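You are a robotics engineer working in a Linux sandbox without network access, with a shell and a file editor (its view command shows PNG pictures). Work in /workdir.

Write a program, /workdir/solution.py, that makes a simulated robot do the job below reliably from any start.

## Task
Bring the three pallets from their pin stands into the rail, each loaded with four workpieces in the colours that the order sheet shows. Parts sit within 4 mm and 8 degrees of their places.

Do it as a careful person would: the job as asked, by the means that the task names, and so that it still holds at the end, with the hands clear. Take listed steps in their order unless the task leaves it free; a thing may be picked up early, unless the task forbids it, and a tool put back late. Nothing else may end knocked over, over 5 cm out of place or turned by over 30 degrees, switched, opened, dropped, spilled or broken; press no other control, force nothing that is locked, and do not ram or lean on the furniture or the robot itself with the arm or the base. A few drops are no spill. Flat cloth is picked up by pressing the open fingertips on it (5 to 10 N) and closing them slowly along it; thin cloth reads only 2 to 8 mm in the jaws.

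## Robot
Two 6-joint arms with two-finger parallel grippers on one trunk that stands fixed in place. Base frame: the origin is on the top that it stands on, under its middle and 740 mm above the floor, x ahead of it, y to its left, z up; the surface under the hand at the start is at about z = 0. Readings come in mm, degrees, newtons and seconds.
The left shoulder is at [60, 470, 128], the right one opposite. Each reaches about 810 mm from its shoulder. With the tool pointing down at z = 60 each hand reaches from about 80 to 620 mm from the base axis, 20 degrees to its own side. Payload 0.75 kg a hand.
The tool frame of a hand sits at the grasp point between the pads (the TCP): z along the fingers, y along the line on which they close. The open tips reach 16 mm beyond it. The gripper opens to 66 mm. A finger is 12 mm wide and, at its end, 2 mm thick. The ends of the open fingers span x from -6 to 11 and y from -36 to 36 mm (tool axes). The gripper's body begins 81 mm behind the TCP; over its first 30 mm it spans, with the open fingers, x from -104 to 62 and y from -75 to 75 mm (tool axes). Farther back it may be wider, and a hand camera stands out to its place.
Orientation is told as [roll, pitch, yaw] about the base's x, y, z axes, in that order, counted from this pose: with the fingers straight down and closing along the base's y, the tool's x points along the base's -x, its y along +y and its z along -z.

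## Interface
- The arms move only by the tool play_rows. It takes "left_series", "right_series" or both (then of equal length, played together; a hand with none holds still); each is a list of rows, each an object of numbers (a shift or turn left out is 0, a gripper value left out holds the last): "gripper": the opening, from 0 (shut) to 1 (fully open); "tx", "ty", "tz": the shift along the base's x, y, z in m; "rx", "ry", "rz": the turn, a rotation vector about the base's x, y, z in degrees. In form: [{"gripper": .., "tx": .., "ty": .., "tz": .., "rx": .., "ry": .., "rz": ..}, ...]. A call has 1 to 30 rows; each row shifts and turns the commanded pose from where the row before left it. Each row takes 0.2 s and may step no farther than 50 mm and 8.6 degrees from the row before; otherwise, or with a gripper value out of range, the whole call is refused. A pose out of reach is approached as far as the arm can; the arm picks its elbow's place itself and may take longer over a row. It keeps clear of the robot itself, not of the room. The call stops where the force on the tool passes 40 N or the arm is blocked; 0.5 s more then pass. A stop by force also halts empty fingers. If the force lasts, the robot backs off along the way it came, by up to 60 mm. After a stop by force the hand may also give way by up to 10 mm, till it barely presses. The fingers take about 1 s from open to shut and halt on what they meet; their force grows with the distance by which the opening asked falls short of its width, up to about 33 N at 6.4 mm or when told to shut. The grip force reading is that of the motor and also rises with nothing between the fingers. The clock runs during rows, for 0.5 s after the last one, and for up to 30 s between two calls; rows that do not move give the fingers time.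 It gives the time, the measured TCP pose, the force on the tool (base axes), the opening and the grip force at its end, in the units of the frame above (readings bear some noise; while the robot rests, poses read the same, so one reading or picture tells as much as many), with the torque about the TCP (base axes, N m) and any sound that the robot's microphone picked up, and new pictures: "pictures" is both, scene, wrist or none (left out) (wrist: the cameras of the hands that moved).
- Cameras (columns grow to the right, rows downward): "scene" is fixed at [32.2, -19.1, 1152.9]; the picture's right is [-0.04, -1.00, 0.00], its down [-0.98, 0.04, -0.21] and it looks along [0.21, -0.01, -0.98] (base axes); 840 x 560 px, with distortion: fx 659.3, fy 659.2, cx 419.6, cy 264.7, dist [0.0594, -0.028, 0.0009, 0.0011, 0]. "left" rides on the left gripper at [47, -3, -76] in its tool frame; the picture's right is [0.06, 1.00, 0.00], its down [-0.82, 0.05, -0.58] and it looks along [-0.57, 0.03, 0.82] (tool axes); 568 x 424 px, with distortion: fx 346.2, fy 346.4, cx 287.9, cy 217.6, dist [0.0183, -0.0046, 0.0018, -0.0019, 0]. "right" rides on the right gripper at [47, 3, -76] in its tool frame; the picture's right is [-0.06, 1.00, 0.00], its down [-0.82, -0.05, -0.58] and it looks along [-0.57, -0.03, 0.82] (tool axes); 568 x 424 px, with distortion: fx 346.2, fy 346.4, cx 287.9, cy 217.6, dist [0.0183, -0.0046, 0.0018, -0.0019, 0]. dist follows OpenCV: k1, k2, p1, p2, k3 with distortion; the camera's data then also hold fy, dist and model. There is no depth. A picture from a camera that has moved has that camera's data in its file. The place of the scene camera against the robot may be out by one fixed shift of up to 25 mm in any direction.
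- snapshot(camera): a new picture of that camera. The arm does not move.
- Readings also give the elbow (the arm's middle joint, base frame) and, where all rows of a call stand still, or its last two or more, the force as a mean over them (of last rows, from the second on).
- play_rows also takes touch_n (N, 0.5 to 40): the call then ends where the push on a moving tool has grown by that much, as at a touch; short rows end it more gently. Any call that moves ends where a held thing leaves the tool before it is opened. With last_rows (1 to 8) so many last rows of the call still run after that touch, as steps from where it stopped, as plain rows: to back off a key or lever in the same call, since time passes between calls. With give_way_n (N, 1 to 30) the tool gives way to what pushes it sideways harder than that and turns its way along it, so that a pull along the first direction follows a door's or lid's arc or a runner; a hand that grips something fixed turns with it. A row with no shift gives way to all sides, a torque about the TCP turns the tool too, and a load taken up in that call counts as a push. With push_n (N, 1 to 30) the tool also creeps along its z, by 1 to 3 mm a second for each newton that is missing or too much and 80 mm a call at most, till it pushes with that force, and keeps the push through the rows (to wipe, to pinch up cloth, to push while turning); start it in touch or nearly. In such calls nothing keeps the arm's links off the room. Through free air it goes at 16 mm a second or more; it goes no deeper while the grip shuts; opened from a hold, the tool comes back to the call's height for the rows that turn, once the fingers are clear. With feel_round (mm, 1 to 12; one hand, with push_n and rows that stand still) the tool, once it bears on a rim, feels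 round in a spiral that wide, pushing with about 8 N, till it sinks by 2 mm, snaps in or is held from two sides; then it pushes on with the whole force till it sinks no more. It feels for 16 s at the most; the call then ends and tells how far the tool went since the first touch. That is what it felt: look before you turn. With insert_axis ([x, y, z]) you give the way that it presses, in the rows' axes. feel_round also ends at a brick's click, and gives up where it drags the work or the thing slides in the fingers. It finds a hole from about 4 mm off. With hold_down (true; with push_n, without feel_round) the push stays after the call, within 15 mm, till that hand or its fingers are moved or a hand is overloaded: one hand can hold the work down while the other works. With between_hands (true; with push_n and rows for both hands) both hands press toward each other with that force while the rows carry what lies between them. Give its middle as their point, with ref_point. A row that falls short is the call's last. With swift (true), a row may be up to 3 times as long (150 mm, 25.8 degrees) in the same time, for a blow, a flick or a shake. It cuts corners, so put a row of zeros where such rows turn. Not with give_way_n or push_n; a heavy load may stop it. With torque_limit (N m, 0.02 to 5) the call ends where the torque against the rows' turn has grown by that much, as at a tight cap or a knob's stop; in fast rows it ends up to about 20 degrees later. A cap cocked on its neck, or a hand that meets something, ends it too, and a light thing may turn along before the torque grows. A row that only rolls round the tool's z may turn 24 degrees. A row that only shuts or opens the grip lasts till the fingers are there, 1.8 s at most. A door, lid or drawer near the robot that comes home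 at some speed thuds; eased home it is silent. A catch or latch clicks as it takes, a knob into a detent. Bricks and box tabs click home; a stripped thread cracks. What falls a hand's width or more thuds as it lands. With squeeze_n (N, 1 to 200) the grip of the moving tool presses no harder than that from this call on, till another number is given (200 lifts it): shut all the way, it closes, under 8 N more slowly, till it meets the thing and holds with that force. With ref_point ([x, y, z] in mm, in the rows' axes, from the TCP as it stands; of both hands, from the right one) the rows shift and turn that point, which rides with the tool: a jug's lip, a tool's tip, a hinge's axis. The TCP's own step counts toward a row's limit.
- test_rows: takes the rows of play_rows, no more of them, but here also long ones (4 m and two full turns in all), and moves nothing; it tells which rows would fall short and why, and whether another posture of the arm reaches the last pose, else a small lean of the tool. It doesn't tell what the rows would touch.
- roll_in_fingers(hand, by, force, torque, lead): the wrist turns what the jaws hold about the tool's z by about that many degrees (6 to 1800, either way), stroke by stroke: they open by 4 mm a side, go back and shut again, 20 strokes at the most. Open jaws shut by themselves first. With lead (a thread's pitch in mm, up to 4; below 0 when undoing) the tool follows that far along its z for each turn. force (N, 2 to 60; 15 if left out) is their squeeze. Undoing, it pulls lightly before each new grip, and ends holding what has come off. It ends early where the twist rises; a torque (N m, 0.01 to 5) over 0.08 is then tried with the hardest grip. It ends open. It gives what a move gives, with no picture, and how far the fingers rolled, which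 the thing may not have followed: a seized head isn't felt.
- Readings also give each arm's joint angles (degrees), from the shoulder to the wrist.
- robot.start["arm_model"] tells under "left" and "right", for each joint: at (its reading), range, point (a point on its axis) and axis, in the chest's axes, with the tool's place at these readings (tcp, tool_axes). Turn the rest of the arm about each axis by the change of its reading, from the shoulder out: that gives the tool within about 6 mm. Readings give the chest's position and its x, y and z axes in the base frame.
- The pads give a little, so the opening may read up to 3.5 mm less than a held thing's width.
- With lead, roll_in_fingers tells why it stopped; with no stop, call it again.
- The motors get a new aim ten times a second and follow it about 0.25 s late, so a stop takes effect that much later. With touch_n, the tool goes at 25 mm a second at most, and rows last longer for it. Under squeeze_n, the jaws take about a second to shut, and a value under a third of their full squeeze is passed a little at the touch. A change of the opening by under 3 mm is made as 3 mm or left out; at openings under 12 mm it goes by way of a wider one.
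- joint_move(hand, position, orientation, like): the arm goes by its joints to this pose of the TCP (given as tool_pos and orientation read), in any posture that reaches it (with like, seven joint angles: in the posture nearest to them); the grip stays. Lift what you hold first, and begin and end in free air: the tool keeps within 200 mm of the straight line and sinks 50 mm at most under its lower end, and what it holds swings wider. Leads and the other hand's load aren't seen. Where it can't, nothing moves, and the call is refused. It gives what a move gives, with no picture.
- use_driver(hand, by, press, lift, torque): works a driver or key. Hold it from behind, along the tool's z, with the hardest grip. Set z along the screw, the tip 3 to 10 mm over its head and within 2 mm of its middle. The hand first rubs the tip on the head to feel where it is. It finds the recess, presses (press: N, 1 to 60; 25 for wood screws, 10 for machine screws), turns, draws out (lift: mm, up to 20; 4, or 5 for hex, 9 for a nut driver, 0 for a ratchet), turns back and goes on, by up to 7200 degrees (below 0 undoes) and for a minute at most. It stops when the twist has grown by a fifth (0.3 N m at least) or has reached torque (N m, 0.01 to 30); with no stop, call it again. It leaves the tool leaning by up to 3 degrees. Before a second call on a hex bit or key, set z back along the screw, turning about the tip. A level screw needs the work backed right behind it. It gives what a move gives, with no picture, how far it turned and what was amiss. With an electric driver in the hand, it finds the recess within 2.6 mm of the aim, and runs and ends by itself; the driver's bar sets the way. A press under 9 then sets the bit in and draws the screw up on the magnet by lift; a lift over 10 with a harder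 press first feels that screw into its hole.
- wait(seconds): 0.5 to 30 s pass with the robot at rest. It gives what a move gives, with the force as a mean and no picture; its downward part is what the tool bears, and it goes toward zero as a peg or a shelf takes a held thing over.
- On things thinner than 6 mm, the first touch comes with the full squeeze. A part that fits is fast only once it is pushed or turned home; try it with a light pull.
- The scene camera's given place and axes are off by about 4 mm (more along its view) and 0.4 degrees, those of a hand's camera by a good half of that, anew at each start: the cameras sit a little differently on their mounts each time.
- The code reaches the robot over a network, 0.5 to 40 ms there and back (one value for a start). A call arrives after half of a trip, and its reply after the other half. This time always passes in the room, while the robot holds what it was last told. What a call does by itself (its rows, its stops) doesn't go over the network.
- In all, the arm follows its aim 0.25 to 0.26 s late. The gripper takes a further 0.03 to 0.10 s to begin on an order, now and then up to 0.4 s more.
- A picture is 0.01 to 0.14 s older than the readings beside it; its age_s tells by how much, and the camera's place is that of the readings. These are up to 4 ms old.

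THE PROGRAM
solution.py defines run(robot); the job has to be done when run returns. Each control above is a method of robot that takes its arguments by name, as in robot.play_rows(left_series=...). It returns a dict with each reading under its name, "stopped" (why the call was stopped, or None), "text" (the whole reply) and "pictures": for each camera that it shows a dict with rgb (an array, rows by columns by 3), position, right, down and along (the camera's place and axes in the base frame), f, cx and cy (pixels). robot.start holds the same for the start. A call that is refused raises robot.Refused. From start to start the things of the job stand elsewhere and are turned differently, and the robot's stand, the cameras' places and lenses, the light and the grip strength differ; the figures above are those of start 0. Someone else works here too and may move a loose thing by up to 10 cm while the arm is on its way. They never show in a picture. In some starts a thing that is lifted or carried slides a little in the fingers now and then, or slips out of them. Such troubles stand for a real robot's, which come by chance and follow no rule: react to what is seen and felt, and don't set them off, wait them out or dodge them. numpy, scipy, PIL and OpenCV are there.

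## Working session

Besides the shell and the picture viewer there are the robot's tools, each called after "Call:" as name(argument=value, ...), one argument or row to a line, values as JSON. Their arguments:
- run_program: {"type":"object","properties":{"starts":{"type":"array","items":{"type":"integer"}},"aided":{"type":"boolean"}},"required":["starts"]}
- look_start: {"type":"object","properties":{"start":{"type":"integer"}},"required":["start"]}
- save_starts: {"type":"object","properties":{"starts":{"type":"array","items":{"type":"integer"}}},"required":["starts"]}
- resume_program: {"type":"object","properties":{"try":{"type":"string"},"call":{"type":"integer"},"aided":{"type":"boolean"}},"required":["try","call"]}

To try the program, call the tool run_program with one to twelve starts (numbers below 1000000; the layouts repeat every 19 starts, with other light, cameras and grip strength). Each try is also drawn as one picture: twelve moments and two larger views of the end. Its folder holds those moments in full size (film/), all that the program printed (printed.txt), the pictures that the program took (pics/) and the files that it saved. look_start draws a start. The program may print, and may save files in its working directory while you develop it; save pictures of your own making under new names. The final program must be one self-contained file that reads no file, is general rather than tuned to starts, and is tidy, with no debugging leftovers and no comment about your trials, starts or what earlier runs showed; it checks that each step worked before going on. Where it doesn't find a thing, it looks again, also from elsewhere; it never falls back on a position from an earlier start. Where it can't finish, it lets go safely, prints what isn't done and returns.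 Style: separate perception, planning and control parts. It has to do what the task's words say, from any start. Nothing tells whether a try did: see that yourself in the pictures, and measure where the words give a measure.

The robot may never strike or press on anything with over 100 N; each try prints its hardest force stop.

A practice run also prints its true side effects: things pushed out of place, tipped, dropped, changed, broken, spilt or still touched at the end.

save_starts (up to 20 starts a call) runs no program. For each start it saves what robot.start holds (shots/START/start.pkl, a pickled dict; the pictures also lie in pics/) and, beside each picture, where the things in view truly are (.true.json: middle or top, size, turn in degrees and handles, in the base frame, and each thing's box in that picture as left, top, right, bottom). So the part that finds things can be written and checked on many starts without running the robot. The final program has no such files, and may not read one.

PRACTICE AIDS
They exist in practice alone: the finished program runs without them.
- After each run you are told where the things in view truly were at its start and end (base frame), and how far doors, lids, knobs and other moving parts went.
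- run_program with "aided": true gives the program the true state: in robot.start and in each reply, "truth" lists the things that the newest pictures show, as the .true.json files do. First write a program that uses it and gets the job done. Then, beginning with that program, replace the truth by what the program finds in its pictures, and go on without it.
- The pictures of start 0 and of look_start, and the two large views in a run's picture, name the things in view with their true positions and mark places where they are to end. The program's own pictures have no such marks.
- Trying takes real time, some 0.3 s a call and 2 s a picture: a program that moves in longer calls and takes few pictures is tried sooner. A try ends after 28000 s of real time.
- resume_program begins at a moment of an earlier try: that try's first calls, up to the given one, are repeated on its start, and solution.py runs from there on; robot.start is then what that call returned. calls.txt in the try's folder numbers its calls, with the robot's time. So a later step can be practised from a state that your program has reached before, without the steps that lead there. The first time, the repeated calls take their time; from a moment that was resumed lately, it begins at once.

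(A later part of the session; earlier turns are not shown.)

View /workdir/tmp/z1.png

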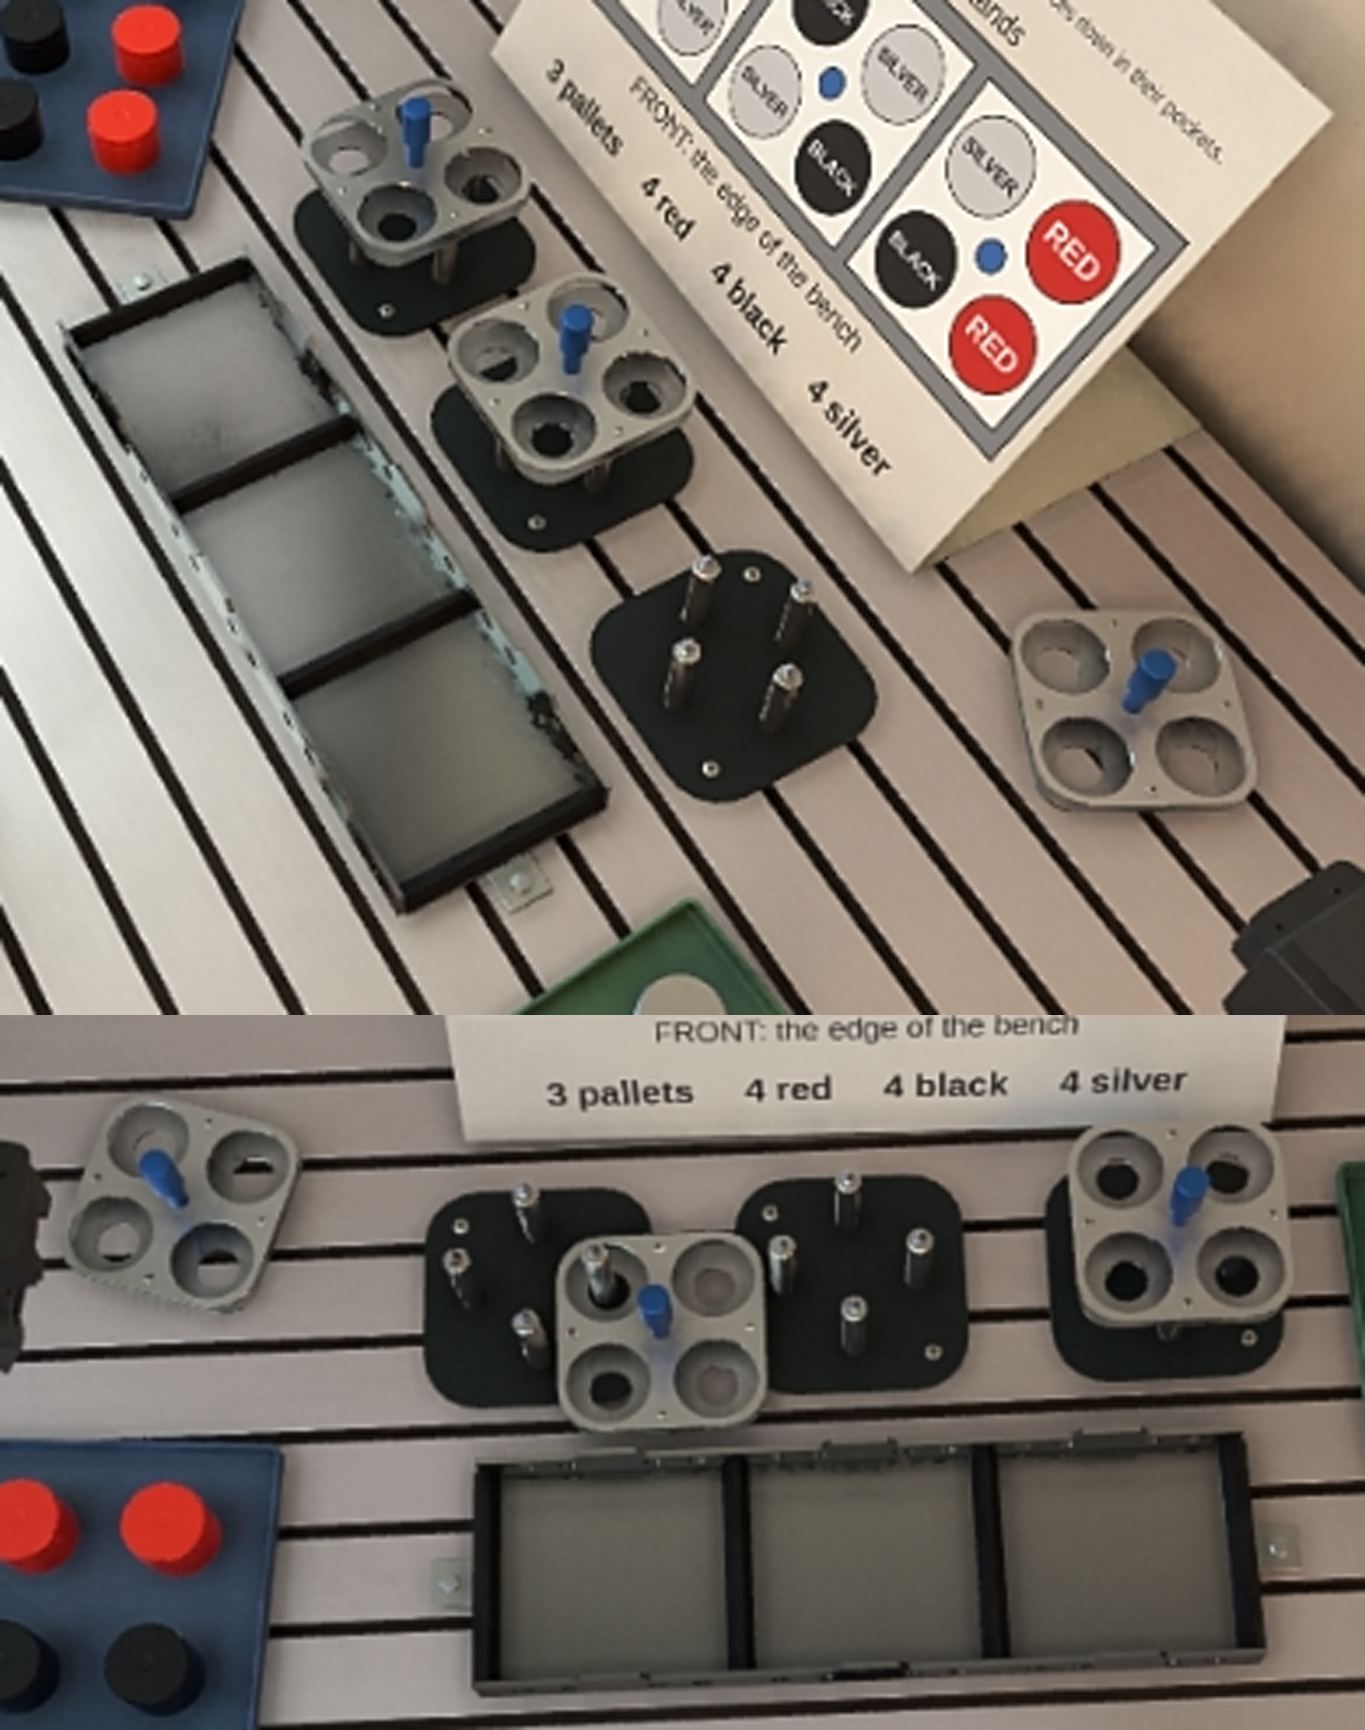

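```bash
cd /workdir && mkdir -p dev && cat > dev/explore_head.py <<'EOF'
import numpy as np, pickle, time, os
from scipy.spatial.transform import Rotation as Rot
R0=np.diag([-1.,1,-1])
def rot(o): return Rot.from_euler('xyz',o,degrees=True).as_matrix()@R0
class Rec:
    def __init__(s,robot):
        s.r=robot; s.log=[('start',{},robot.start)]; s.last=robot.start
        s.cmd={h:(np.array(robot.start[h+'_tool_pos']),rot(robot.start[h+'_orientation'])) for h in('left','right')}
    def call(s,name,tag='',**k):
        t=time.time()
        o=getattr(s.r,name)(**k)
        s.log.append((name,dict(k,tag=tag,cmd={h:(v[0].copy(),v[1].copy()) for h,v in s.cmd.items()}),o))
        if 'left_tool_pos' in o: s.last=o
        s.dt=time.time()-t
        return o
    def go(s,h,p,o,pic='none',g=None,step=30,tag='',hold=2,**kw):
        p=np.array(p,float);R=rot(o);p0,Ra=s.cmd[h]
        rv=Rot.from_matrix(R@Ra.T).as_rotvec(degrees=True);d=p-p0
        n=int(max(1,np.ceil(np.linalg.norm(d)/step),np.ceil(np.linalg.norm(rv)/7)))
        row=dict(tx=d[0]/n/1e3,ty=d[1]/n/1e3,tz=d[2]/n/1e3,rx=rv[0]/n,ry=rv[1]/n,rz=rv[2]/n)
        row={k:float(v) for k,v in row.items()}
        if g is not None: row['gripper']=g
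        rows=[dict(row) for _ in range(n)]+[{'tx':0.0} for _ in range(hold)]
        s.cmd[h]=(p,R)
        while rows:
            part,rows=rows[:30],rows[30:]
            k=dict(kw)
            if pic!='none' and not rows: k['pictures']=pic
            out=s.call('play_rows',tag=tag,**{h+'_series':part},**k)
        print(len(s.log)-1,tag,h,'cmd',p.round(1),np.round(o,1),'err',(np.array(out[h+'_tool_pos'])-p).round(1),'ori',out[h+'_orientation'],'F',out[h+'_wrist_force'],'gap',out[h+'_finger_gap'],out[h+'_grasp_force'],'t',out['t'],'stop',out['stopped'],'real %.1f'%s.dt)
        return out
    def save(s): pickle.dump(s.log,open('log.pkl','wb'))
EOF
cat dev/explore_head.py > solution.py; cat >> solution.py <<'EOF'
def run(robot):
    r=Rec(robot)
    try:
        h='left'
        print(os.getcwd())
        o=r.go(h,[306.6,419.9,287.3],[0.2,1.0,0],tag='zero'); print(o['text']); print(o.keys())
        r.go(h,[306.6,419.9,287.3],[0.2,1.0,0],tag='zero')
        r.go(h,[230,430,200],[0,0,0],'wrist',tag='tray')
        r.go(h,[315,353,120],[0,0,0],'wrist',tag='wp')
        r.go(h,[315,353,65],[0,0,0],'wrist',tag='wp')
        for k in range(4): r.go(h,[316+k,353,65],[0,0,0],tag='small')
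        for k in range(6): r.go(h,[318-k,353,65],[0,0,0],tag='small')
        for k in range(4): r.go(h,[313,354+k,65],[0,0,0],tag='small')
        for k in range(6): r.go(h,[313,356-k,65],[0,0,0],tag='small')
        r.go(h,[315,353,200],[0,0,0],tag='up')
        r.go(h,[350,235,200],[0,0,0],'wrist',tag='pal')
        r.go(h,[410,235,160],[0,0,0],'both',tag='pal')
        r.go(h,[370,235,145],[0,0,0],'wrist',tag='pal')
        r.go(h,[370,235,145],[0,0,0],'wrist',g=0.0,hold=6,tag='shut')
        r.go(h,[370,235,145],[0,0,0],'wrist',g=0.6,hold=6,tag='0.6')
        r.go(h,[400,270,150],[0,0,-60],'both',g=1.0,tag='pal')
        r.go(h,[400,350,150],[0,0,-90],'wrist',tag='pal side')
        r.go(h,[200,195,180],[0,0,0],'wrist',tag='rail')
        r.go(h,[220,195,100],[0,0,0],'wrist',tag='rail')
        r.go(h,[250,195,60],[0,0,0],'wrist',tag='rail')
        r.go(h,[250,230,110],[0,0,-90],'both',tag='rail')
        r.go(h,[250,110,110],[0,0,-45],'wrist',tag='rail')
        r.go(h,[250,75,160],[0,0,0],'wrist',tag='rail')
        r.go(h,[390,75,160],[0,0,0],'both',tag='pal mid')
        r.go(h,[250,450,250],[0,0,0],tag='park')
        h='right'
        r.go(h,[300,-300,200],[0,0,0],'wrist',tag='tray')
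        r.go(h,[364,-207,120],[0,0,0],'wrist',tag='wp')
        r.go(h,[364,-207,65],[0,0,0],'wrist',tag='wp')
        r.go(h,[364,-207,180],[0,0,0],tag='wp')
        r.go(h,[380,-85,150],[0,0,0],'both',tag='pal')
        r.go(h,[220,-45,150],[0,0,0],'wrist',tag='rail')
        r.go(h,[250,-45,70],[0,0,45],'both',tag='rail')
        r.go(h,[250,-80,100],[0,0,90],'wrist',tag='rail')
        r.go(h,[250,50,100],[0,0,45],'wrist',tag='rail')
        o=r.call('snapshot',camera='scene'); print(o['text'], o.keys(), r.dt)
    finally:
        r.save()
EOF
```

```text
(no output)
```

Call:
run_program(
  starts=[0],
  aided=true,
)

```text
start 0: the program ran to its end; ended at 87 s after 51 calls; force stops 0; side effects: none; picture: runs/003_start0/film.png
truly, at the start (base frame, mm): practice pallet middle [410.0, 235.0, 82.0], turned -90.0 degrees; practice pallet middle [410.0, 75.0, 82.0], turned -90.0 degrees; practice pallet middle [410.0, -85.0, 82.0], turned -90.0 degrees; tall red workpiece middle [329.0, 421.0, 19.0], turned 79.0 degrees; tall silver workpiece middle [274.0, 504.0, 19.0], turned 79.0 degrees; tall red workpiece middle [315.0, 353.0, 19.0], turned 79.0 degrees; tall black workpiece middle [246.0, 366.0, 19.0], turned 79.0 degrees; tall silver workpiece middle [342.0, 490.0, 19.0], turned 79.0 degrees; tall black workpiece middle [411.0, -295.0, 19.0], turned 73.0 degrees; tall black workpiece middle [260.0, 435.0, 19.0], turned 79.0 degrees; tall silver workpiece middle [364.0, -207.0, 19.0], turned 73.0 degrees; tall black workpiece middle [391.0, -362.0, 19.0], turned 73.0 degrees; tall red workpiece middle [324.0, -341.0, 19.0], turned 73.0 degrees; tall silver workpiece middle [431.0, -228.0, 19.0], turned 73.0 degrees; tall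 red workpiece middle [344.0, -274.0, 19.0], turned 73.0 degrees; green centre cap middle [435.0, -705.0, 8.0], turned -90.0 degrees
truly, at the end (base frame, mm): practice pallet middle [410.0, 235.0, 82.0], turned -90.0 degrees; practice pallet middle [410.0, 75.0, 82.0], turned -90.0 degrees; practice pallet middle [410.0, -85.0, 82.0], turned -90.0 degrees; tall red workpiece middle [329.0, 421.0, 19.0], turned 79.0 degrees; tall silver workpiece middle [274.0, 504.0, 19.0], turned 79.0 degrees; tall red workpiece middle [315.0, 353.0, 19.0], turned 79.0 degrees; tall black workpiece middle [246.0, 366.0, 19.0], turned 79.0 degrees; tall silver workpiece middle [342.0, 490.0, 19.0], turned 79.0 degrees; tall black workpiece middle [411.0, -295.0, 19.0], turned 73.0 degrees; tall black workpiece middle [260.0, 435.0, 19.0], turned 79.0 degrees; tall silver workpiece middle [364.0, -207.0, 19.0], turned 73.0 degrees; tall black workpiece middle [391.0, -362.0, 19.0], turned 73.0 degrees; tall red workpiece middle [324.0, -341.0, 19.0], turned 73.0 degrees; tall silver workpiece middle [431.0, -228.0, 19.0], turned 73.0 degrees; tall red workpiece middle [344.0, -274.0, 19.0], turned 73.0 degrees; blue supply tray middle [294.0, 428.0, 7.0], turned -101.0 degrees
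.4, -0.3] F [-1.8, 5.7, -2.3] gap 65.9 0.0 t 51.2 stop None real 23.6
35 rail left cmd [220. 195. 100.] [0 0 0] err [-2.6 -0.2  3.3] ori [0.2, -0.7, -0.1] F [-0.8, -1.4, 4.1] gap 65.9 0.1 t 52.8 stop None real 2.6
36 rail left cmd [250. 195.  60.] [0 0 0] err [-3.   0.5  3.3] ori [0.3, -0.7, 0.0] F [-1.5, -1.0, 2.9] gap 65.9 0.1 t 54.1 stop None real 1.7
37 rail left cmd [250. 230. 110.] [  0   0 -90] err [-2.7  0.8 -3.5] ori [-0.7, 0.3, -89.8] F [2.8, -4.1, -1.1] gap 65.9 0.1 t 57.7 stop None real 3.4
38 rail left cmd [250. 110. 110.] [  0   0 -45] err [-1.2  6.3 -3.1] ori [0.2, 0.4, -45.2] F [-4.2, 9.1, -0.9] gap 65.9 0.1 t 60.1 stop None real 23.6
39 rail left cmd [250.  75. 160.] [0 0 0] err [-1.2  5.3 -4.5] ori [1.2, -0.3, -0.1] F [-2.8, 9.7, -3.2] gap 65.9 0.0 t 62.4 stop None real 2.6
40 pal mid left cmd [390.  75. 160.] [0 0 0] err [-3.2  2.4 -6.3] ori [1.1, 0.1, 0.2] F [-10.0, 12.2, -4.1] gap 65.9 0.1 t 64.4 stop None real 17.3
41 park left cmd [250. 450. 250.] [0 0 0] err [ 0.5 -0.6  0.5] ori [0.1, -0.2, 0.1] F [4.3, -3.2, 2.9] gap 65.9 0.0 t 68.2 stop None real 2.3
42 tray right cmd [ 300. -300.  200.] [0 0 0] err [-3.6 -3.1  1.4] ori [-0.7, -0.1, 0.3] F [-2.4, -2.9, -1.5] gap 65.9 0.1 t 71.1 stop None real 22.2
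43 wp right cmd [ 364. -207.  120.] [0 0 0] err [-3.4 -4.8 -1.3] ori [-1.1, 0.1, 0.2] F [-6.0, -5.9, -1.3] gap 65.9 0.0 t 73.1 stop None real 2.4
44 wp right cmd [ 364. -207.   65.] [0 0 0] err [-0.6 -2.   4.5] ori [-0.5, -0.6, 0.3] F [1.5, 0.2, 4.2] gap 65.9 0.0 t 74.4 stop None real 1.8
45 wp right cmd [ 364. -207.  180.] [0 0 0] err [-0.8 -2.8 -9.1] ori [-1.8, 0.8, -0.1] F [0.6, -0.5, -5.3] gap 65.9 0.0 t 76.2 stop None real 1.0
46 pal right cmd [380. -85. 150.] [0 0 0] err [-1.2 -3.6 -2.4] ori [-1.3, -0.1, 0.3] F [-7.9, -11.0, -2.5] gap 65.9 0.1 t 78.1 stop None real 3.3
47 rail right cmd [220. -45. 150.] [0 0 0] err [-0.2  0.2 -8.4] ori [-2.0, -0.4, 0.3] F [4.2, 12.1, 0.7] gap 65.9 0.0 t 80.3 stop None real 2.0
48 rail right cmd [250. -45.  70.] [ 0  0 45] err [-2.2  0.   3.6] ori [-0.6, -0.7, 45.1] F [-1.2, 2.0, 3.6] gap 65.9 0.0 t 82.7 stop None real 23.6
49 rail right cmd [250. -80. 100.] [ 0  0 90] err [-3.  -1.2 -6.7] ori [0.4, 0.7, 90.0] F [2.9, 7.6, -1.7] gap 65.9 0.0 t 85.0 stop None real 19.1
50 rail right cmd [250.  50. 100.] [ 0  0 45] err [-0.1 -3.5 -2.9] ori [-0.9, 0.4, 45.3] F [-5.6, -16.5, -1.6] gap 65.9 0.1 t 87.4 stop None real 1.7
taken dict_keys(['stopped', 'text', 'taken', 'truth', 'pictures']) 1.211012363433838
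```

```bash
cd /workdir/runs/003_start0 && ls . pics | head -30; cut -c1-190 printed.txt | head -62; head -5 calls.txt | cut -c1-200
```

```text
.:
calls.txt
film
film.png
log.pkl
pics
printed.txt
solution.py

pics:
000_left.json
000_left.png
000_right.json
000_right.png
000_scene.json
000_scene.png
003_left.json
003_left.png
004_left.json
004_left.png
006_left.json
006_left.png
032_left.json
032_left.png
034_left.json
034_left.png
034_scene.json
034_scene.png
035_left.json
035_left.png
/workdir/runs/003_start0
1 zero left cmd [306.6 419.9 287.3] [0.2 1.  0. ] err [ 0.3  0.1 -0.1] ori [0.3, 0.9, 0.0] F [2.7, -0.1, 2.5] gap 65.9 0.1 t 1.2 stop None real 0.5
t: 1.2
left_tool_pos: [306.9, 420.0, 287.2]
left_orientation: [0.3, 0.9, 0.0]
left_wrist_force: [2.7, -0.1, 2.5]
left_mean force: [2.04, 0.13, 1.85]
left_moment: [-0.04, 0.1, -0.02]
left_finger_gap: 65.9
left_grasp_force: 0.1
left_joint angles: [11.5, -18.7, 0.0, 98.0, -0.1, 101.7, 11.4]
left_elbow: [20.9, 478.1, 431.1]
right_tool_pos: [410.9, -560.5, 204.0]
right_orientation: [0.1, 1.6, -0.3]
right_wrist_force: [-0.6, -0.4, -0.3]
right_mean force: [-0.68, -0.48, -0.55]
right_moment: [0.04, -0.08, 0.07]
right_finger_gap: 65.9
right_grasp_force: 0.0
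right_joint angles: [-14.3, 1.8, 0.0, 92.5, -0.3, 87.4, -14.1]
right_elbow: [127.0, -486.9, 426.0]
left joints allow a turn about the tool's z of: [180.0, -160.0]
chest position: [-0.1, -0.2, 127.9]
chest axes: [[1.0, 0.0, 0.0], [0.0, 1.0, 0.0], [0.0, 0.0, 1.0]]
dict_keys(['stopped', 'text', 't', 'left_tool_pos', 'left_orientation', 'left_wrist_force', 'left_mean force', 'left_moment', 'left_finger_gap', 'left_grasp_force', 'left_joint angles', 'lef
2 zero left cmd [306.6 419.9 287.3] [0.2 1.  0. ] err [ 0.3  0.1 -0.2] ori [0.3, 0.9, 0.0] F [1.5, -0.2, 1.8] gap 65.9 0.0 t 2.3 stop None real 0.6
3 tray left cmd [230. 430. 200.] [0 0 0] err [0.6 0.5 1.6] ori [0.1, -0.2, -0.1] F [5.9, 0.7, 3.7] gap 65.9 0.0 t 4.1 stop None real 1.9
4 wp left cmd [315. 353. 120.] [0 0 0] err [-4.2  3.3  0. ] ori [0.5, 0.4, 0.0] F [-5.6, 4.0, -1.7] gap 65.9 0.1 t 6.0 stop None real 1.5
5 wp left cmd [315. 353.  65.] [0 0 0] err [-0.7  0.8  3.6] ori [0.1, -0.4, 0.0] F [1.1, 0.8, 3.4] gap 65.9 0.0 t 7.4 stop None real 18.0
6 small left cmd [316. 353.  65.] [0 0 0] err [-1.9  0.9  2.4] ori [0.2, -0.2, 0.0] F [-0.3, 2.1, 3.0] gap 65.9 0.0 t 8.5 stop None real 0.7
7 small left cmd [317. 353.  65.] [0 0 0] err [-3.   1.   1.8] ori [0.3, -0.1, 0.0] F [-1.4, 0.3, 1.5] gap 65.9 0.1 t 9.7 stop None real 0.7
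8 small left cmd [318. 353.  65.] [0 0 0] err [-4.   1.   1.4] ori [0.3, 0.0, 0.0] F [-3.4, 0.8, -0.1] gap 65.9 0.0 t 10.8 stop None real 0.7
9 small left cmd [319. 353.  65.] [0 0 0] err [-4.8  1.1  0.6] ori [0.3, 0.0, -0.1] F [-4.6, 0.8, 0.8] gap 65.9 0.1 t 12.0 stop None real 0.8
10 small left cmd [318. 353.  65.] [0 0 0] err [-3.5  1.   0.6] ori [0.3, 0.0, 0.0] F [0.1, -0.3, 1.1] gap 65.9 0.1 t 13.1 stop None real 1.3
11 small left cmd [317. 353.  65.] [0 0 0] err [-2.5  1.   0.6] ori [0.3, 0.0, 0.0] F [1.8, -1.0, 1.5] gap 65.9 0.1 t 14.3 stop None real 0.7
12 small left cmd [316. 353.  65.] [0 0 0] err [-1.5  1.1  0.5] ori [0.3, 0.0, 0.0] F [3.6, -2.6, 0.1] gap 65.9 0.0 t 15.4 stop None real 0.7
13 small left cmd [315. 353.  65.] [0 0 0] err [-1.   1.2 -0.1] ori [0.3, 0.0, 0.0] F [5.9, -2.8, -0.7] gap 65.9 0.2 t 16.6 stop None real 0.7
14 small left cmd [314. 353.  65.] [0 0 0] err [-0.6  1.6 -0.7] ori [0.3, 0.1, 0.0] F [6.2, -2.7, -1.7] gap 65.9 0.1 t 17.7 stop None real 0.7
15 small left cmd [313. 353.  65.] [0 0 0] err [-0.7  1.9 -0.5] ori [0.3, 0.1, -0.1] F [7.6, -1.9, -0.9] gap 65.9 0.0 t 18.9 stop None real 1.3
16 small left cmd [313. 354.  65.] [0 0 0] err [-1.2  1.  -0.4] ori [0.3, 0.1, -0.1] F [6.0, -2.6, -0.8] gap 65.9 0.1 t 20.0 stop None real 0.6
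17 small left cmd [313. 355.  65.] [0 0 0] err [-1.4 -0.2 -0.8] ori [0.3, 0.1, -0.1] F [5.6, -4.0, -0.9] gap 65.9 0.1 t 21.2 stop None real 0.6
18 small left cmd [313. 356.  65.] [0 0 0] err [-1.6 -0.7 -0.8] ori [0.3, 0.1, 0.0] F [5.9, -4.4, -1.7] gap 65.9 0.2 t 22.3 stop None real 0.6
19 small left cmd [313. 357.  65.] [0 0 0] err [-1.7 -0.9 -0.6] ori [0.3, 0.1, 0.0] F [6.1, -4.1, -0.8] gap 65.9 0.0 t 23.4 stop None real 0.6
20 small left cmd [313. 356.  65.] [0 0 0] err [-1.8  0.2 -0.6] ori [0.3, 0.1, 0.0] F [6.1, -3.9, -1.7] gap 65.9 0.0 t 24.6 stop None real 1.4
21 small left cmd [313. 355.  65.] [0 0 0] err [-2.   1.3 -0.7] ori [0.3, 0.1, 0.0] F [4.7, -2.3, -1.3] gap 65.9 0.0 t 25.7 stop None real 0.7
22 small left cmd [313. 354.  65.] [0 0 0] err [-2.1  2.4 -0.7] ori [0.3, 0.1, 0.0] F [4.5, -1.0, -0.6] gap 65.9 0.1 t 26.9 stop None real 0.6
23 small left cmd [313. 353.  65.] [0 0 0] err [-2.3  3.3 -0.6] ori [0.3, 0.1, -0.1] F [4.1, -0.9, -0.6] gap 65.9 0.1 t 28.0 stop None real 0.6
24 small left cmd [313. 352.  65.] [0 0 0] err [-2.8  3.2 -0.6] ori [0.3, 0.1, -0.1] F [0.4, 0.9, -1.0] gap 65.9 0.0 t 29.2 stop None real 0.7
25 small left cmd [313. 351.  65.] [0 0 0] err [-3.1  3.3 -0.5] ori [0.3, 0.1, -0.1] F [1.1, 0.5, -0.8] gap 65.9 0.1 t 30.3 stop None real 1.3
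26 up left cmd [315. 353. 200.] [0 0 0] err [-2.9  0.2 -5.3] ori [0.7, 0.8, 0.0] F [-0.1, -1.7, -4.4] gap 65.9 0.1 t 32.3 stop None real 1.1
27 pal left cmd [350. 235. 200.] [0 0 0] err [-2.3  3.2 -2.6] ori [0.6, 0.2, -0.1] F [-5.9, 5.9, -4.1] gap 65.9 0.1 t 34.2 stop None real 1.9
28 pal left cmd [410. 235. 160.] [0 0 0] err [-4.8  1.2 -3.2] ori [0.6, 0.3, 0.1] F [-8.6, 4.6, -1.7] gap 65.9 0.1 t 35.8 stop None real 2.8
29 pal left cmd [370. 235. 145.] [0 0 0] err [ 1.1  0.5 -5.5] ori [0.8, 0.5, -0.1] F [8.9, -5.8, 1.3] gap 65.9 0.0 t 37.2 stop None real 1.6
30 shut left cmd [370. 235. 145.] [0 0 0] err [ 0.   0.8 -6. ] ori [0.6, 0.5, -0.1] F [3.6, -3.1, -1.6] gap 0.0 25.6 t 39.9 stop None real 1.9
31 0.6 left cmd [370. 235. 145.] [0 0 0] err [-0.2  0.9 -5.9] ori [0.6, 0.6, -0.1] F [-2.0, 1.8, -0.5] gap 40.0 0.1 t 43.0 stop None real 2.2
32 pal left cmd [400. 270. 150.] [  0   0 -60] err [-5.4  0.5 -4.9] ori [-0.7, 0.6, -60.0] F [-6.8, 3.2, -2.9] gap 65.9 0.0 t 45.7 stop None real 21.7
33 pal side left cmd [400. 350. 150.] [  0   0 -90] err [-0.8 -1.  -3.4] ori [-1.5, -0.2, -89.8] F [9.1, -4.0, 0.7] gap 65.9 0.0 t 47.7 stop None real 18.9
34 rail left cmd [200. 195. 180.] [0 0 0] err [-1.9  4.4 -1.1] ori [0.9, -0.4, -0.3] F [-1.8, 5.7, -2.3] gap 65.9 0.0 t 51.2 stop None real 23.6
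35 rail left cmd [220. 195. 100.] [0 0 0] err [-2.6 -0.2  3.3] ori [0.2, -0.7, -0.1] F [-0.8, -1.4, 4.1] gap 65.9 0.1 t 52.8 stop None real 2.6
36 rail left cmd [250. 195.  60.] [0 0 0] err [-3.   0.5  3.3] ori [0.3, -0.7, 0.0] F [-1.5, -1.0, 2.9] gap 65.9 0.1 t 54.1 stop None real 1.7
37 rail left cmd [250. 230. 110.] [  0   0 -90] err [-2.7  0.8 -3.5] ori [-0.7, 0.3, -89.8] F [2.8, -4.1, -1.1] gap 65.9 0.1 t 57.7 stop None real 3.4
38 rail left cmd [250. 110. 110.] [  0   0 -45] err [-1.2  6.3 -3.1] ori [0.2, 0.4, -45.2] F [-4.2, 9.1, -0.9] gap 65.9 0.1 t 60.1 stop None real 23.6
1 1.2 s play_rows
2 2.3 s play_rows
3 4.1 s play_rows
4 6.0 s play_rows
5 7.4 s play_rows
```

```bash
cd /workdir && cat > dev/mont.py <<'EOF'
import sys,pickle,cv2,numpy as np
def mont(log,ids,out,cols=3,cam=None,scale=1.0):
    ims=[]
    for i in ids:
        P=log[i][2].get('pictures') or {}
        for c,p in P.items():
            if (cam is None and c!='scene') or c==cam:
                im=p['rgb'][...,::-1].copy()
                if scale!=1: im=cv2.resize(im,None,fx=scale,fy=scale,interpolation=cv2.INTER_CUBIC if scale>1 else cv2.INTER_AREA)
                cv2.putText(im,f'{i} {c}',(5,im.shape[0]-8),0,0.7,(0,255,255),2); ims.append(im)
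    while len(ims)%cols: ims.append(ims[0]*0)
    cv2.imwrite(out,np.vstack([np.hstack(ims[k:k+cols]) for k in range(0,len(ims),cols)]))
if __name__=='__main__':
    log=pickle.load(open(sys.argv[1]+'/log.pkl','rb'))
    mont(log,eval(sys.argv[2]),sys.argv[3],int(sys.argv[4]) if len(sys.argv)>4 else 3,scale=float(sys.argv[5]) if len(sys.argv)>5 else 1.0)
EOF
python3 dev/mont.py runs/003_start0 "range(1,35)" tmp/a.png; python3 dev/mont.py runs/003_start0 "range(35,51)" tmp/b.png
```

```text
(no output)
```

View /workdir/tmp/a.png

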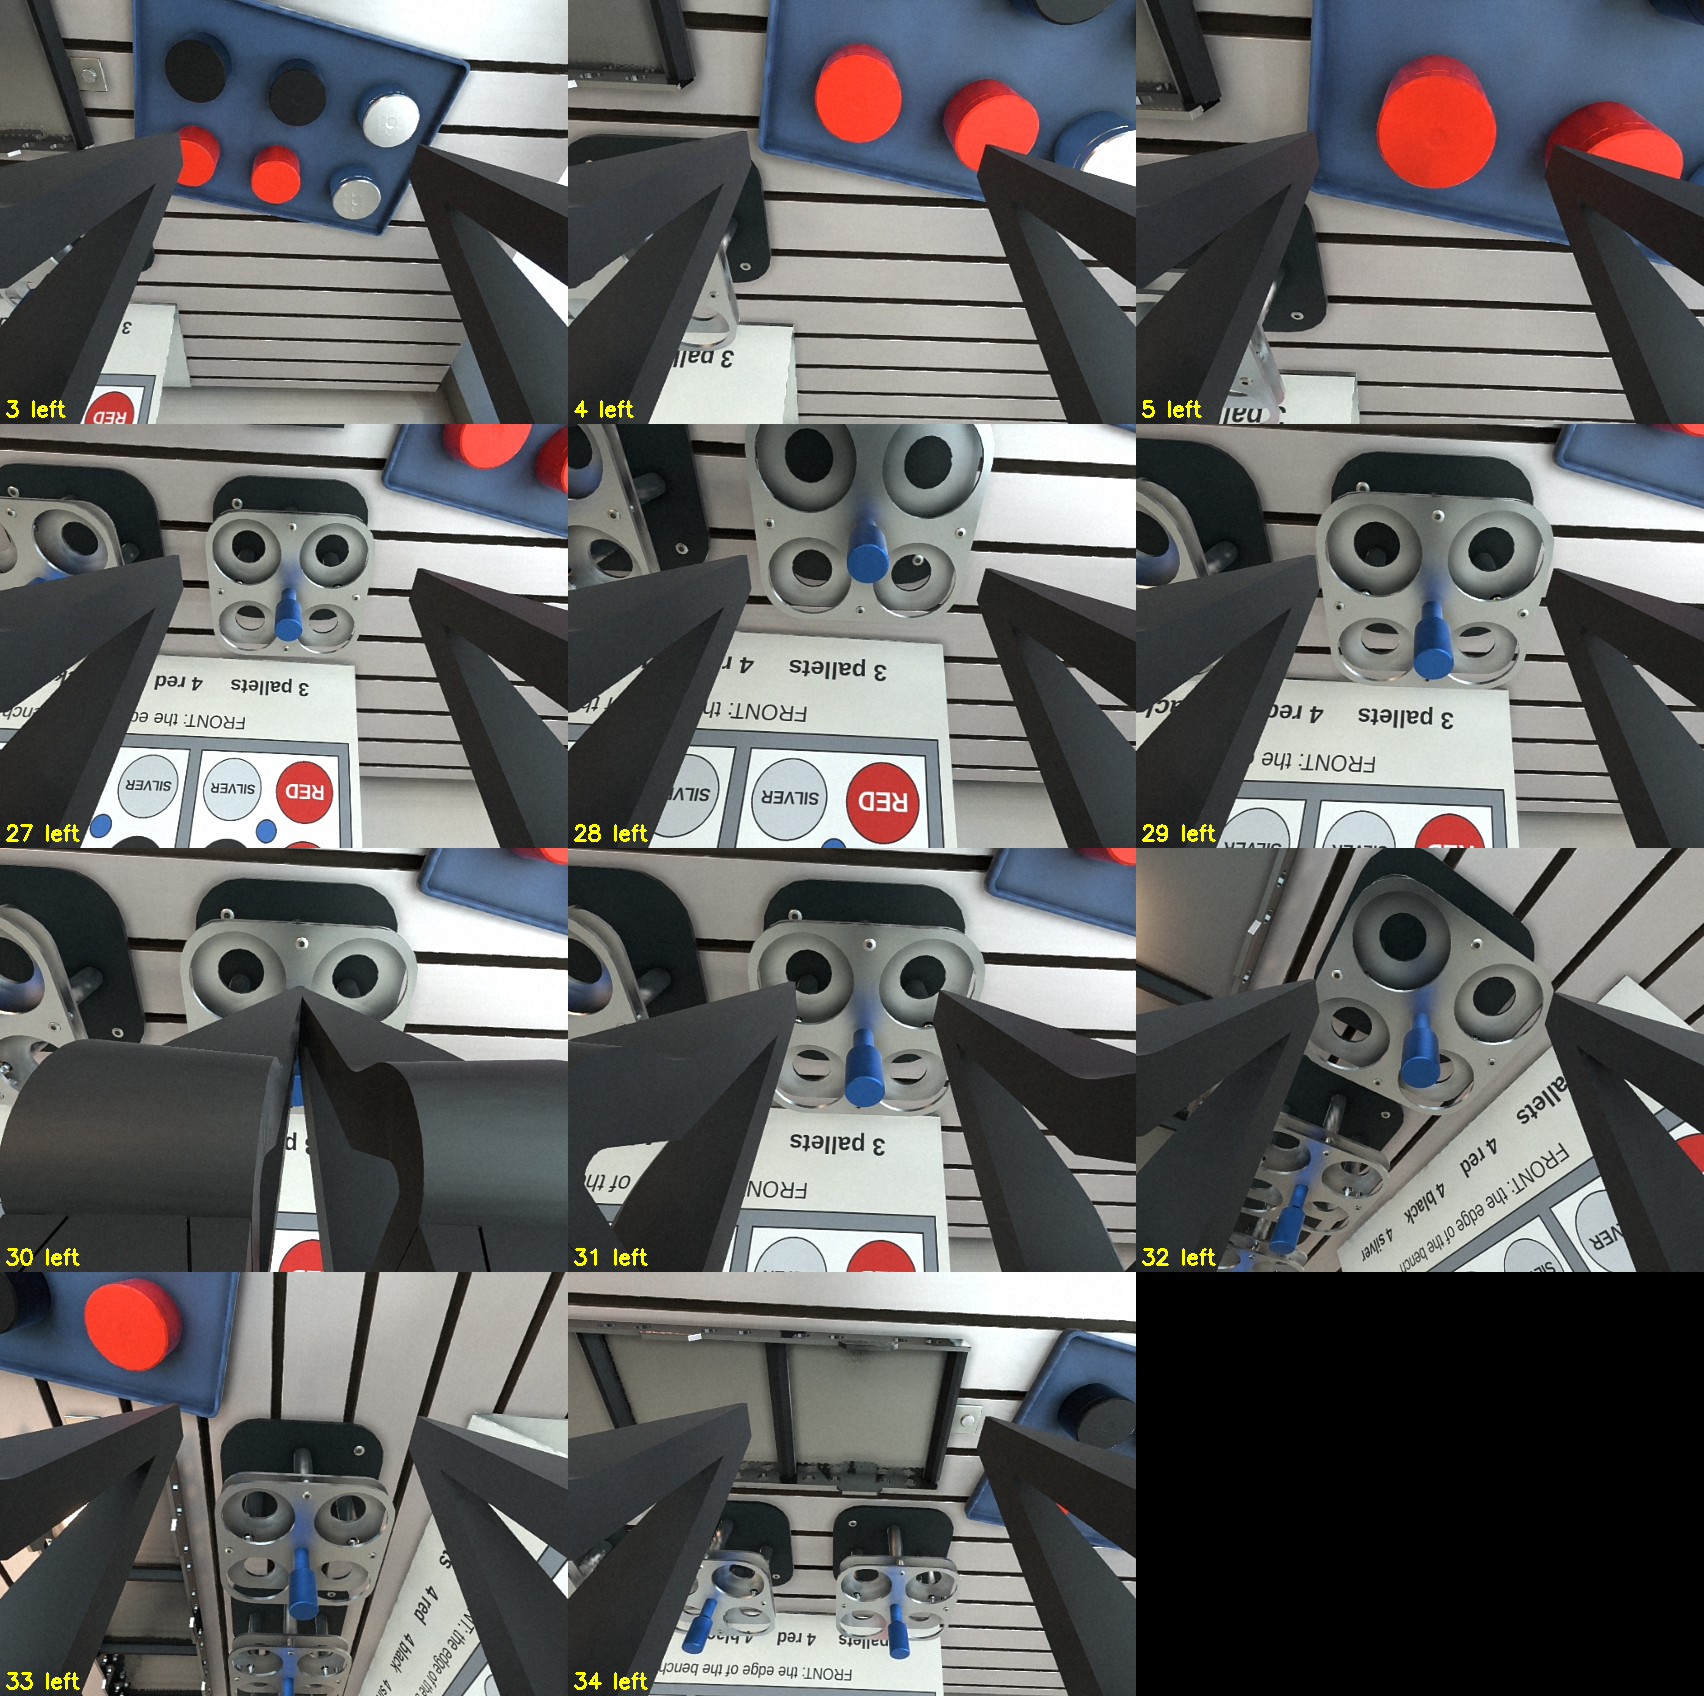

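View /workdir/tmp/b.png

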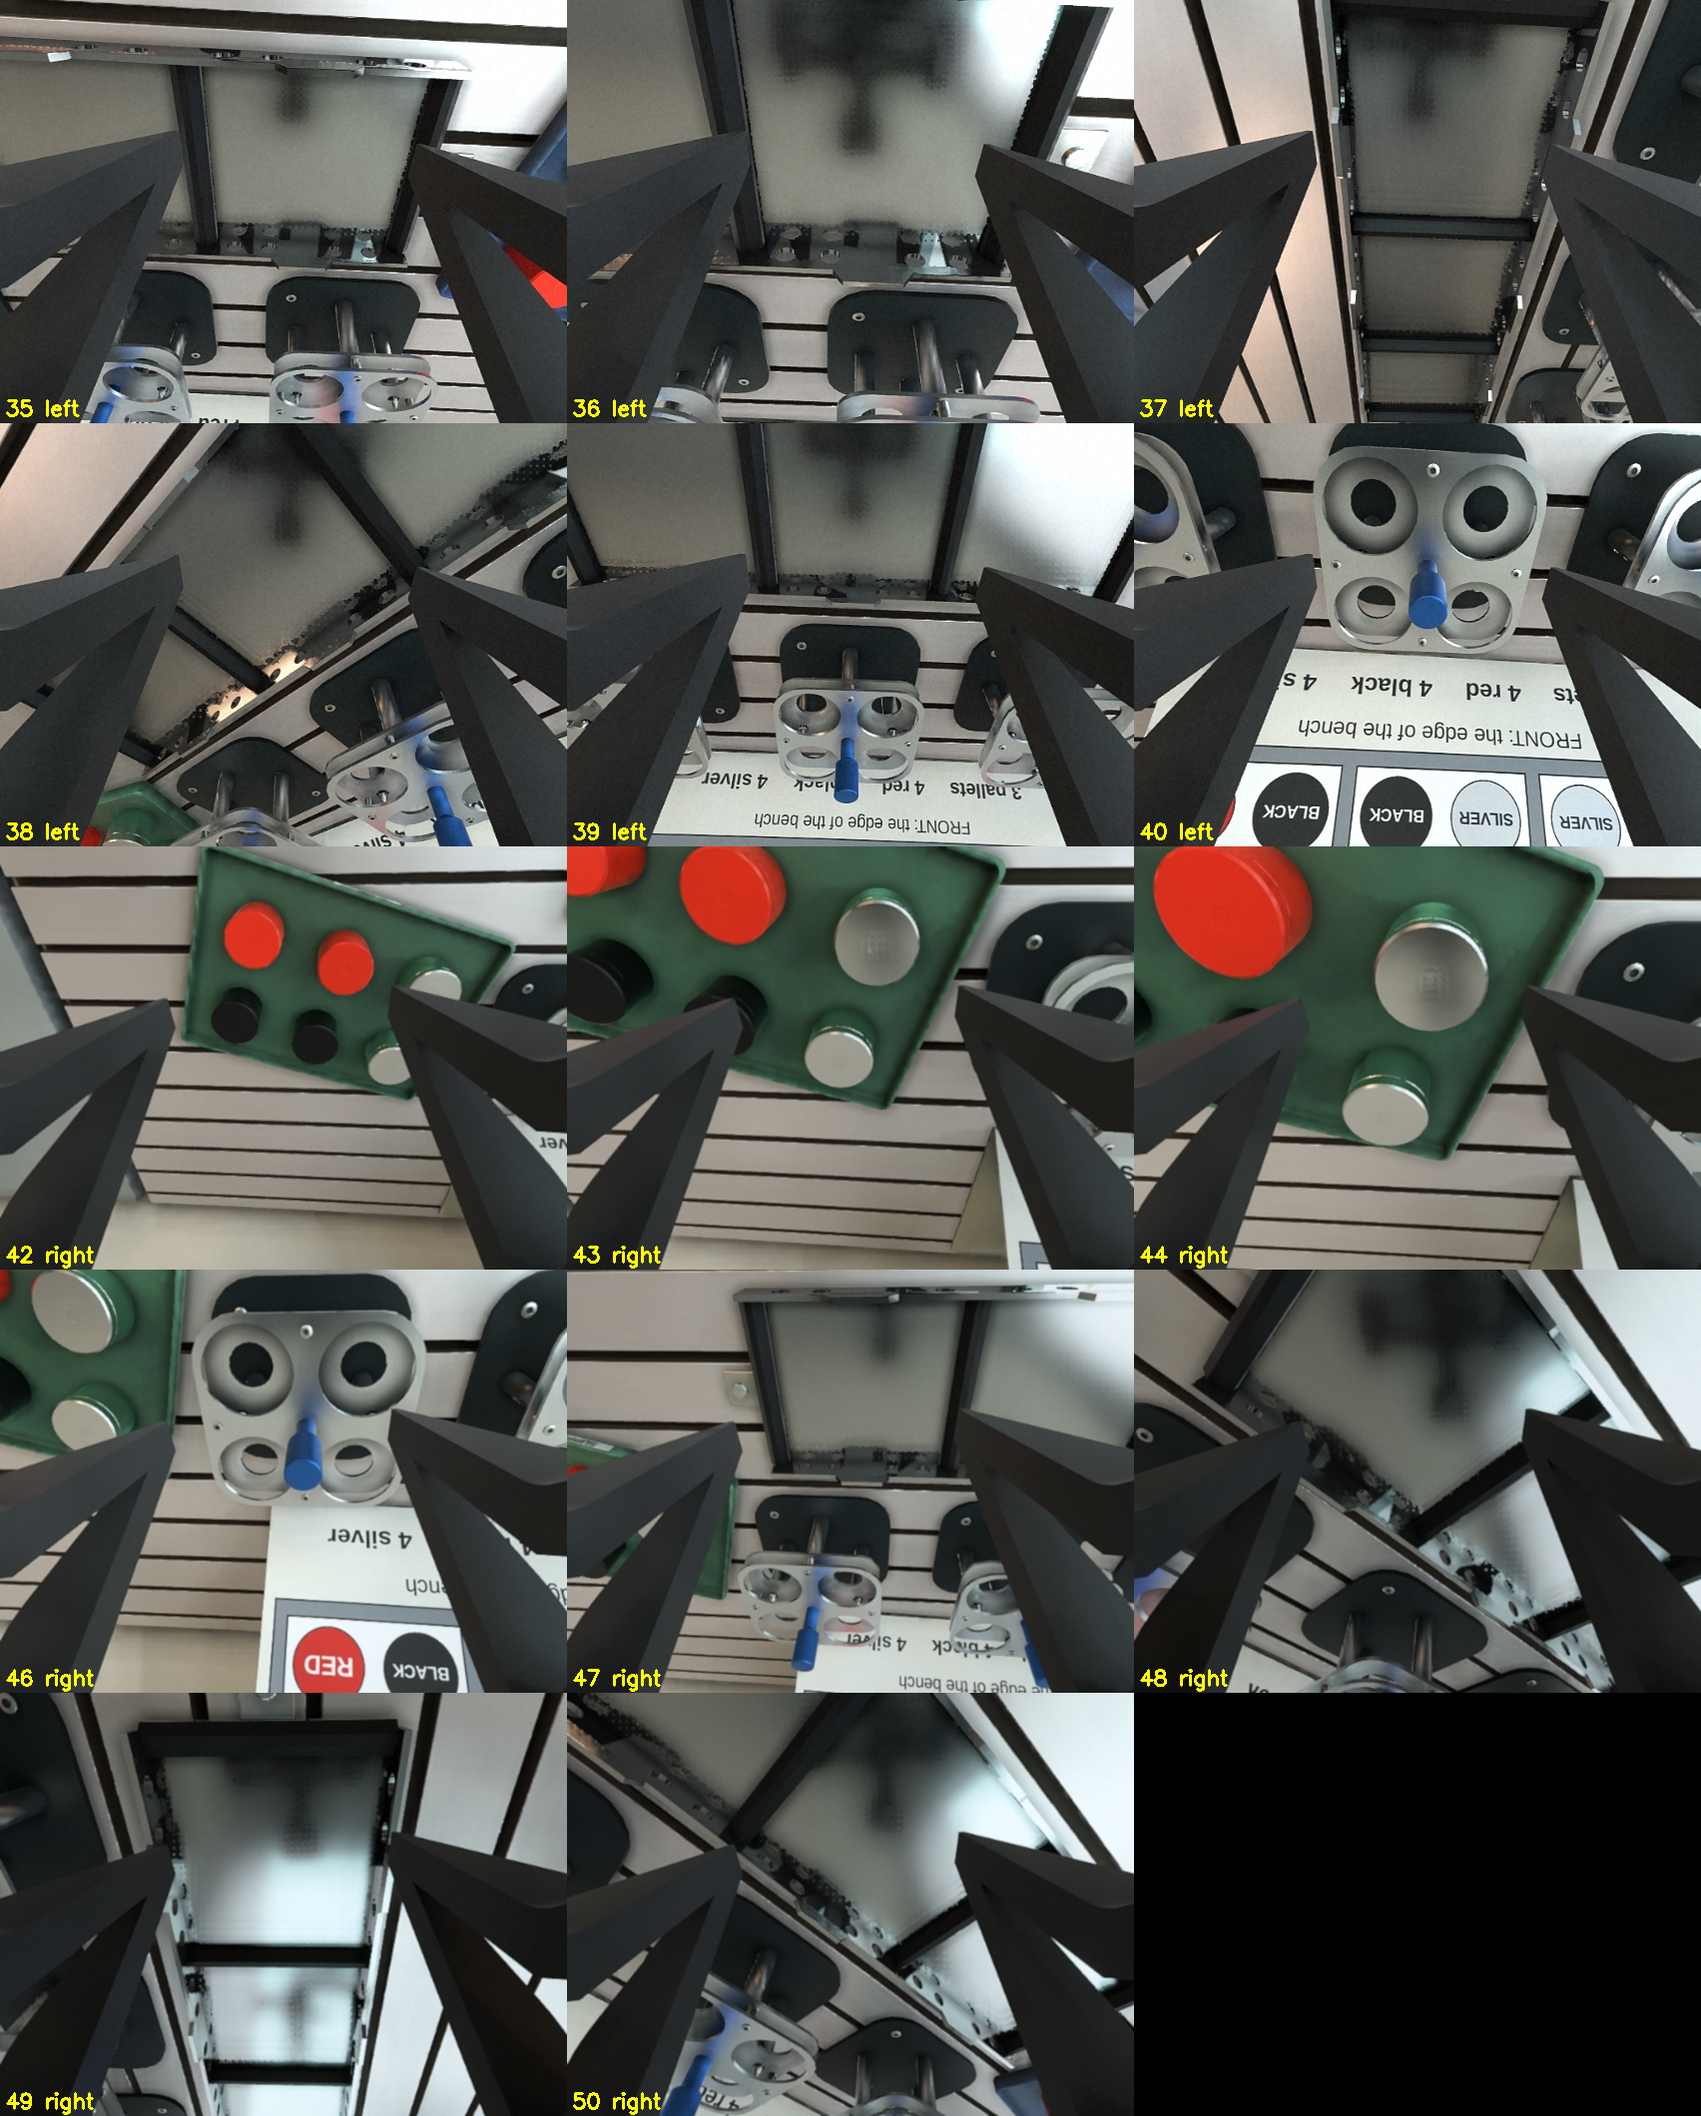

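```bash
cd /workdir && python3 -c "
import pickle,cv2,numpy as np
log=pickle.load(open('runs/003_start0/log.pkl','rb'))
def im(i,h): return log[i][2]['pictures'][h]['rgb'][...,::-1]
def z(a,s): return cv2.resize(a,None,fx=s,fy=s,interpolation=cv2.INTER_CUBIC)
def g(a,k): return (255*(a/255.)**k).astype(np.uint8)
A=z(im(29,'left')[20:280,160:440],3); B=z(im(33,'left')[130:390,160:440],3)
C=z(im(39,'left')[170:424,150:430],3); D=z(im(35,'left')[170:424,200:480],3)
cv2.imwrite('tmp/a.png',np.vstack([np.hstack([A,B]),np.hstack([C,D])]))
cv2.imwrite('tmp/b.png',np.vstack([z(g(im(49,'right'),0.6),2.2)[:,200:1100],z(g(im(37,'left'),0.6),2.2)[:,200:1100]]))
"
```

```text
(no output)
```

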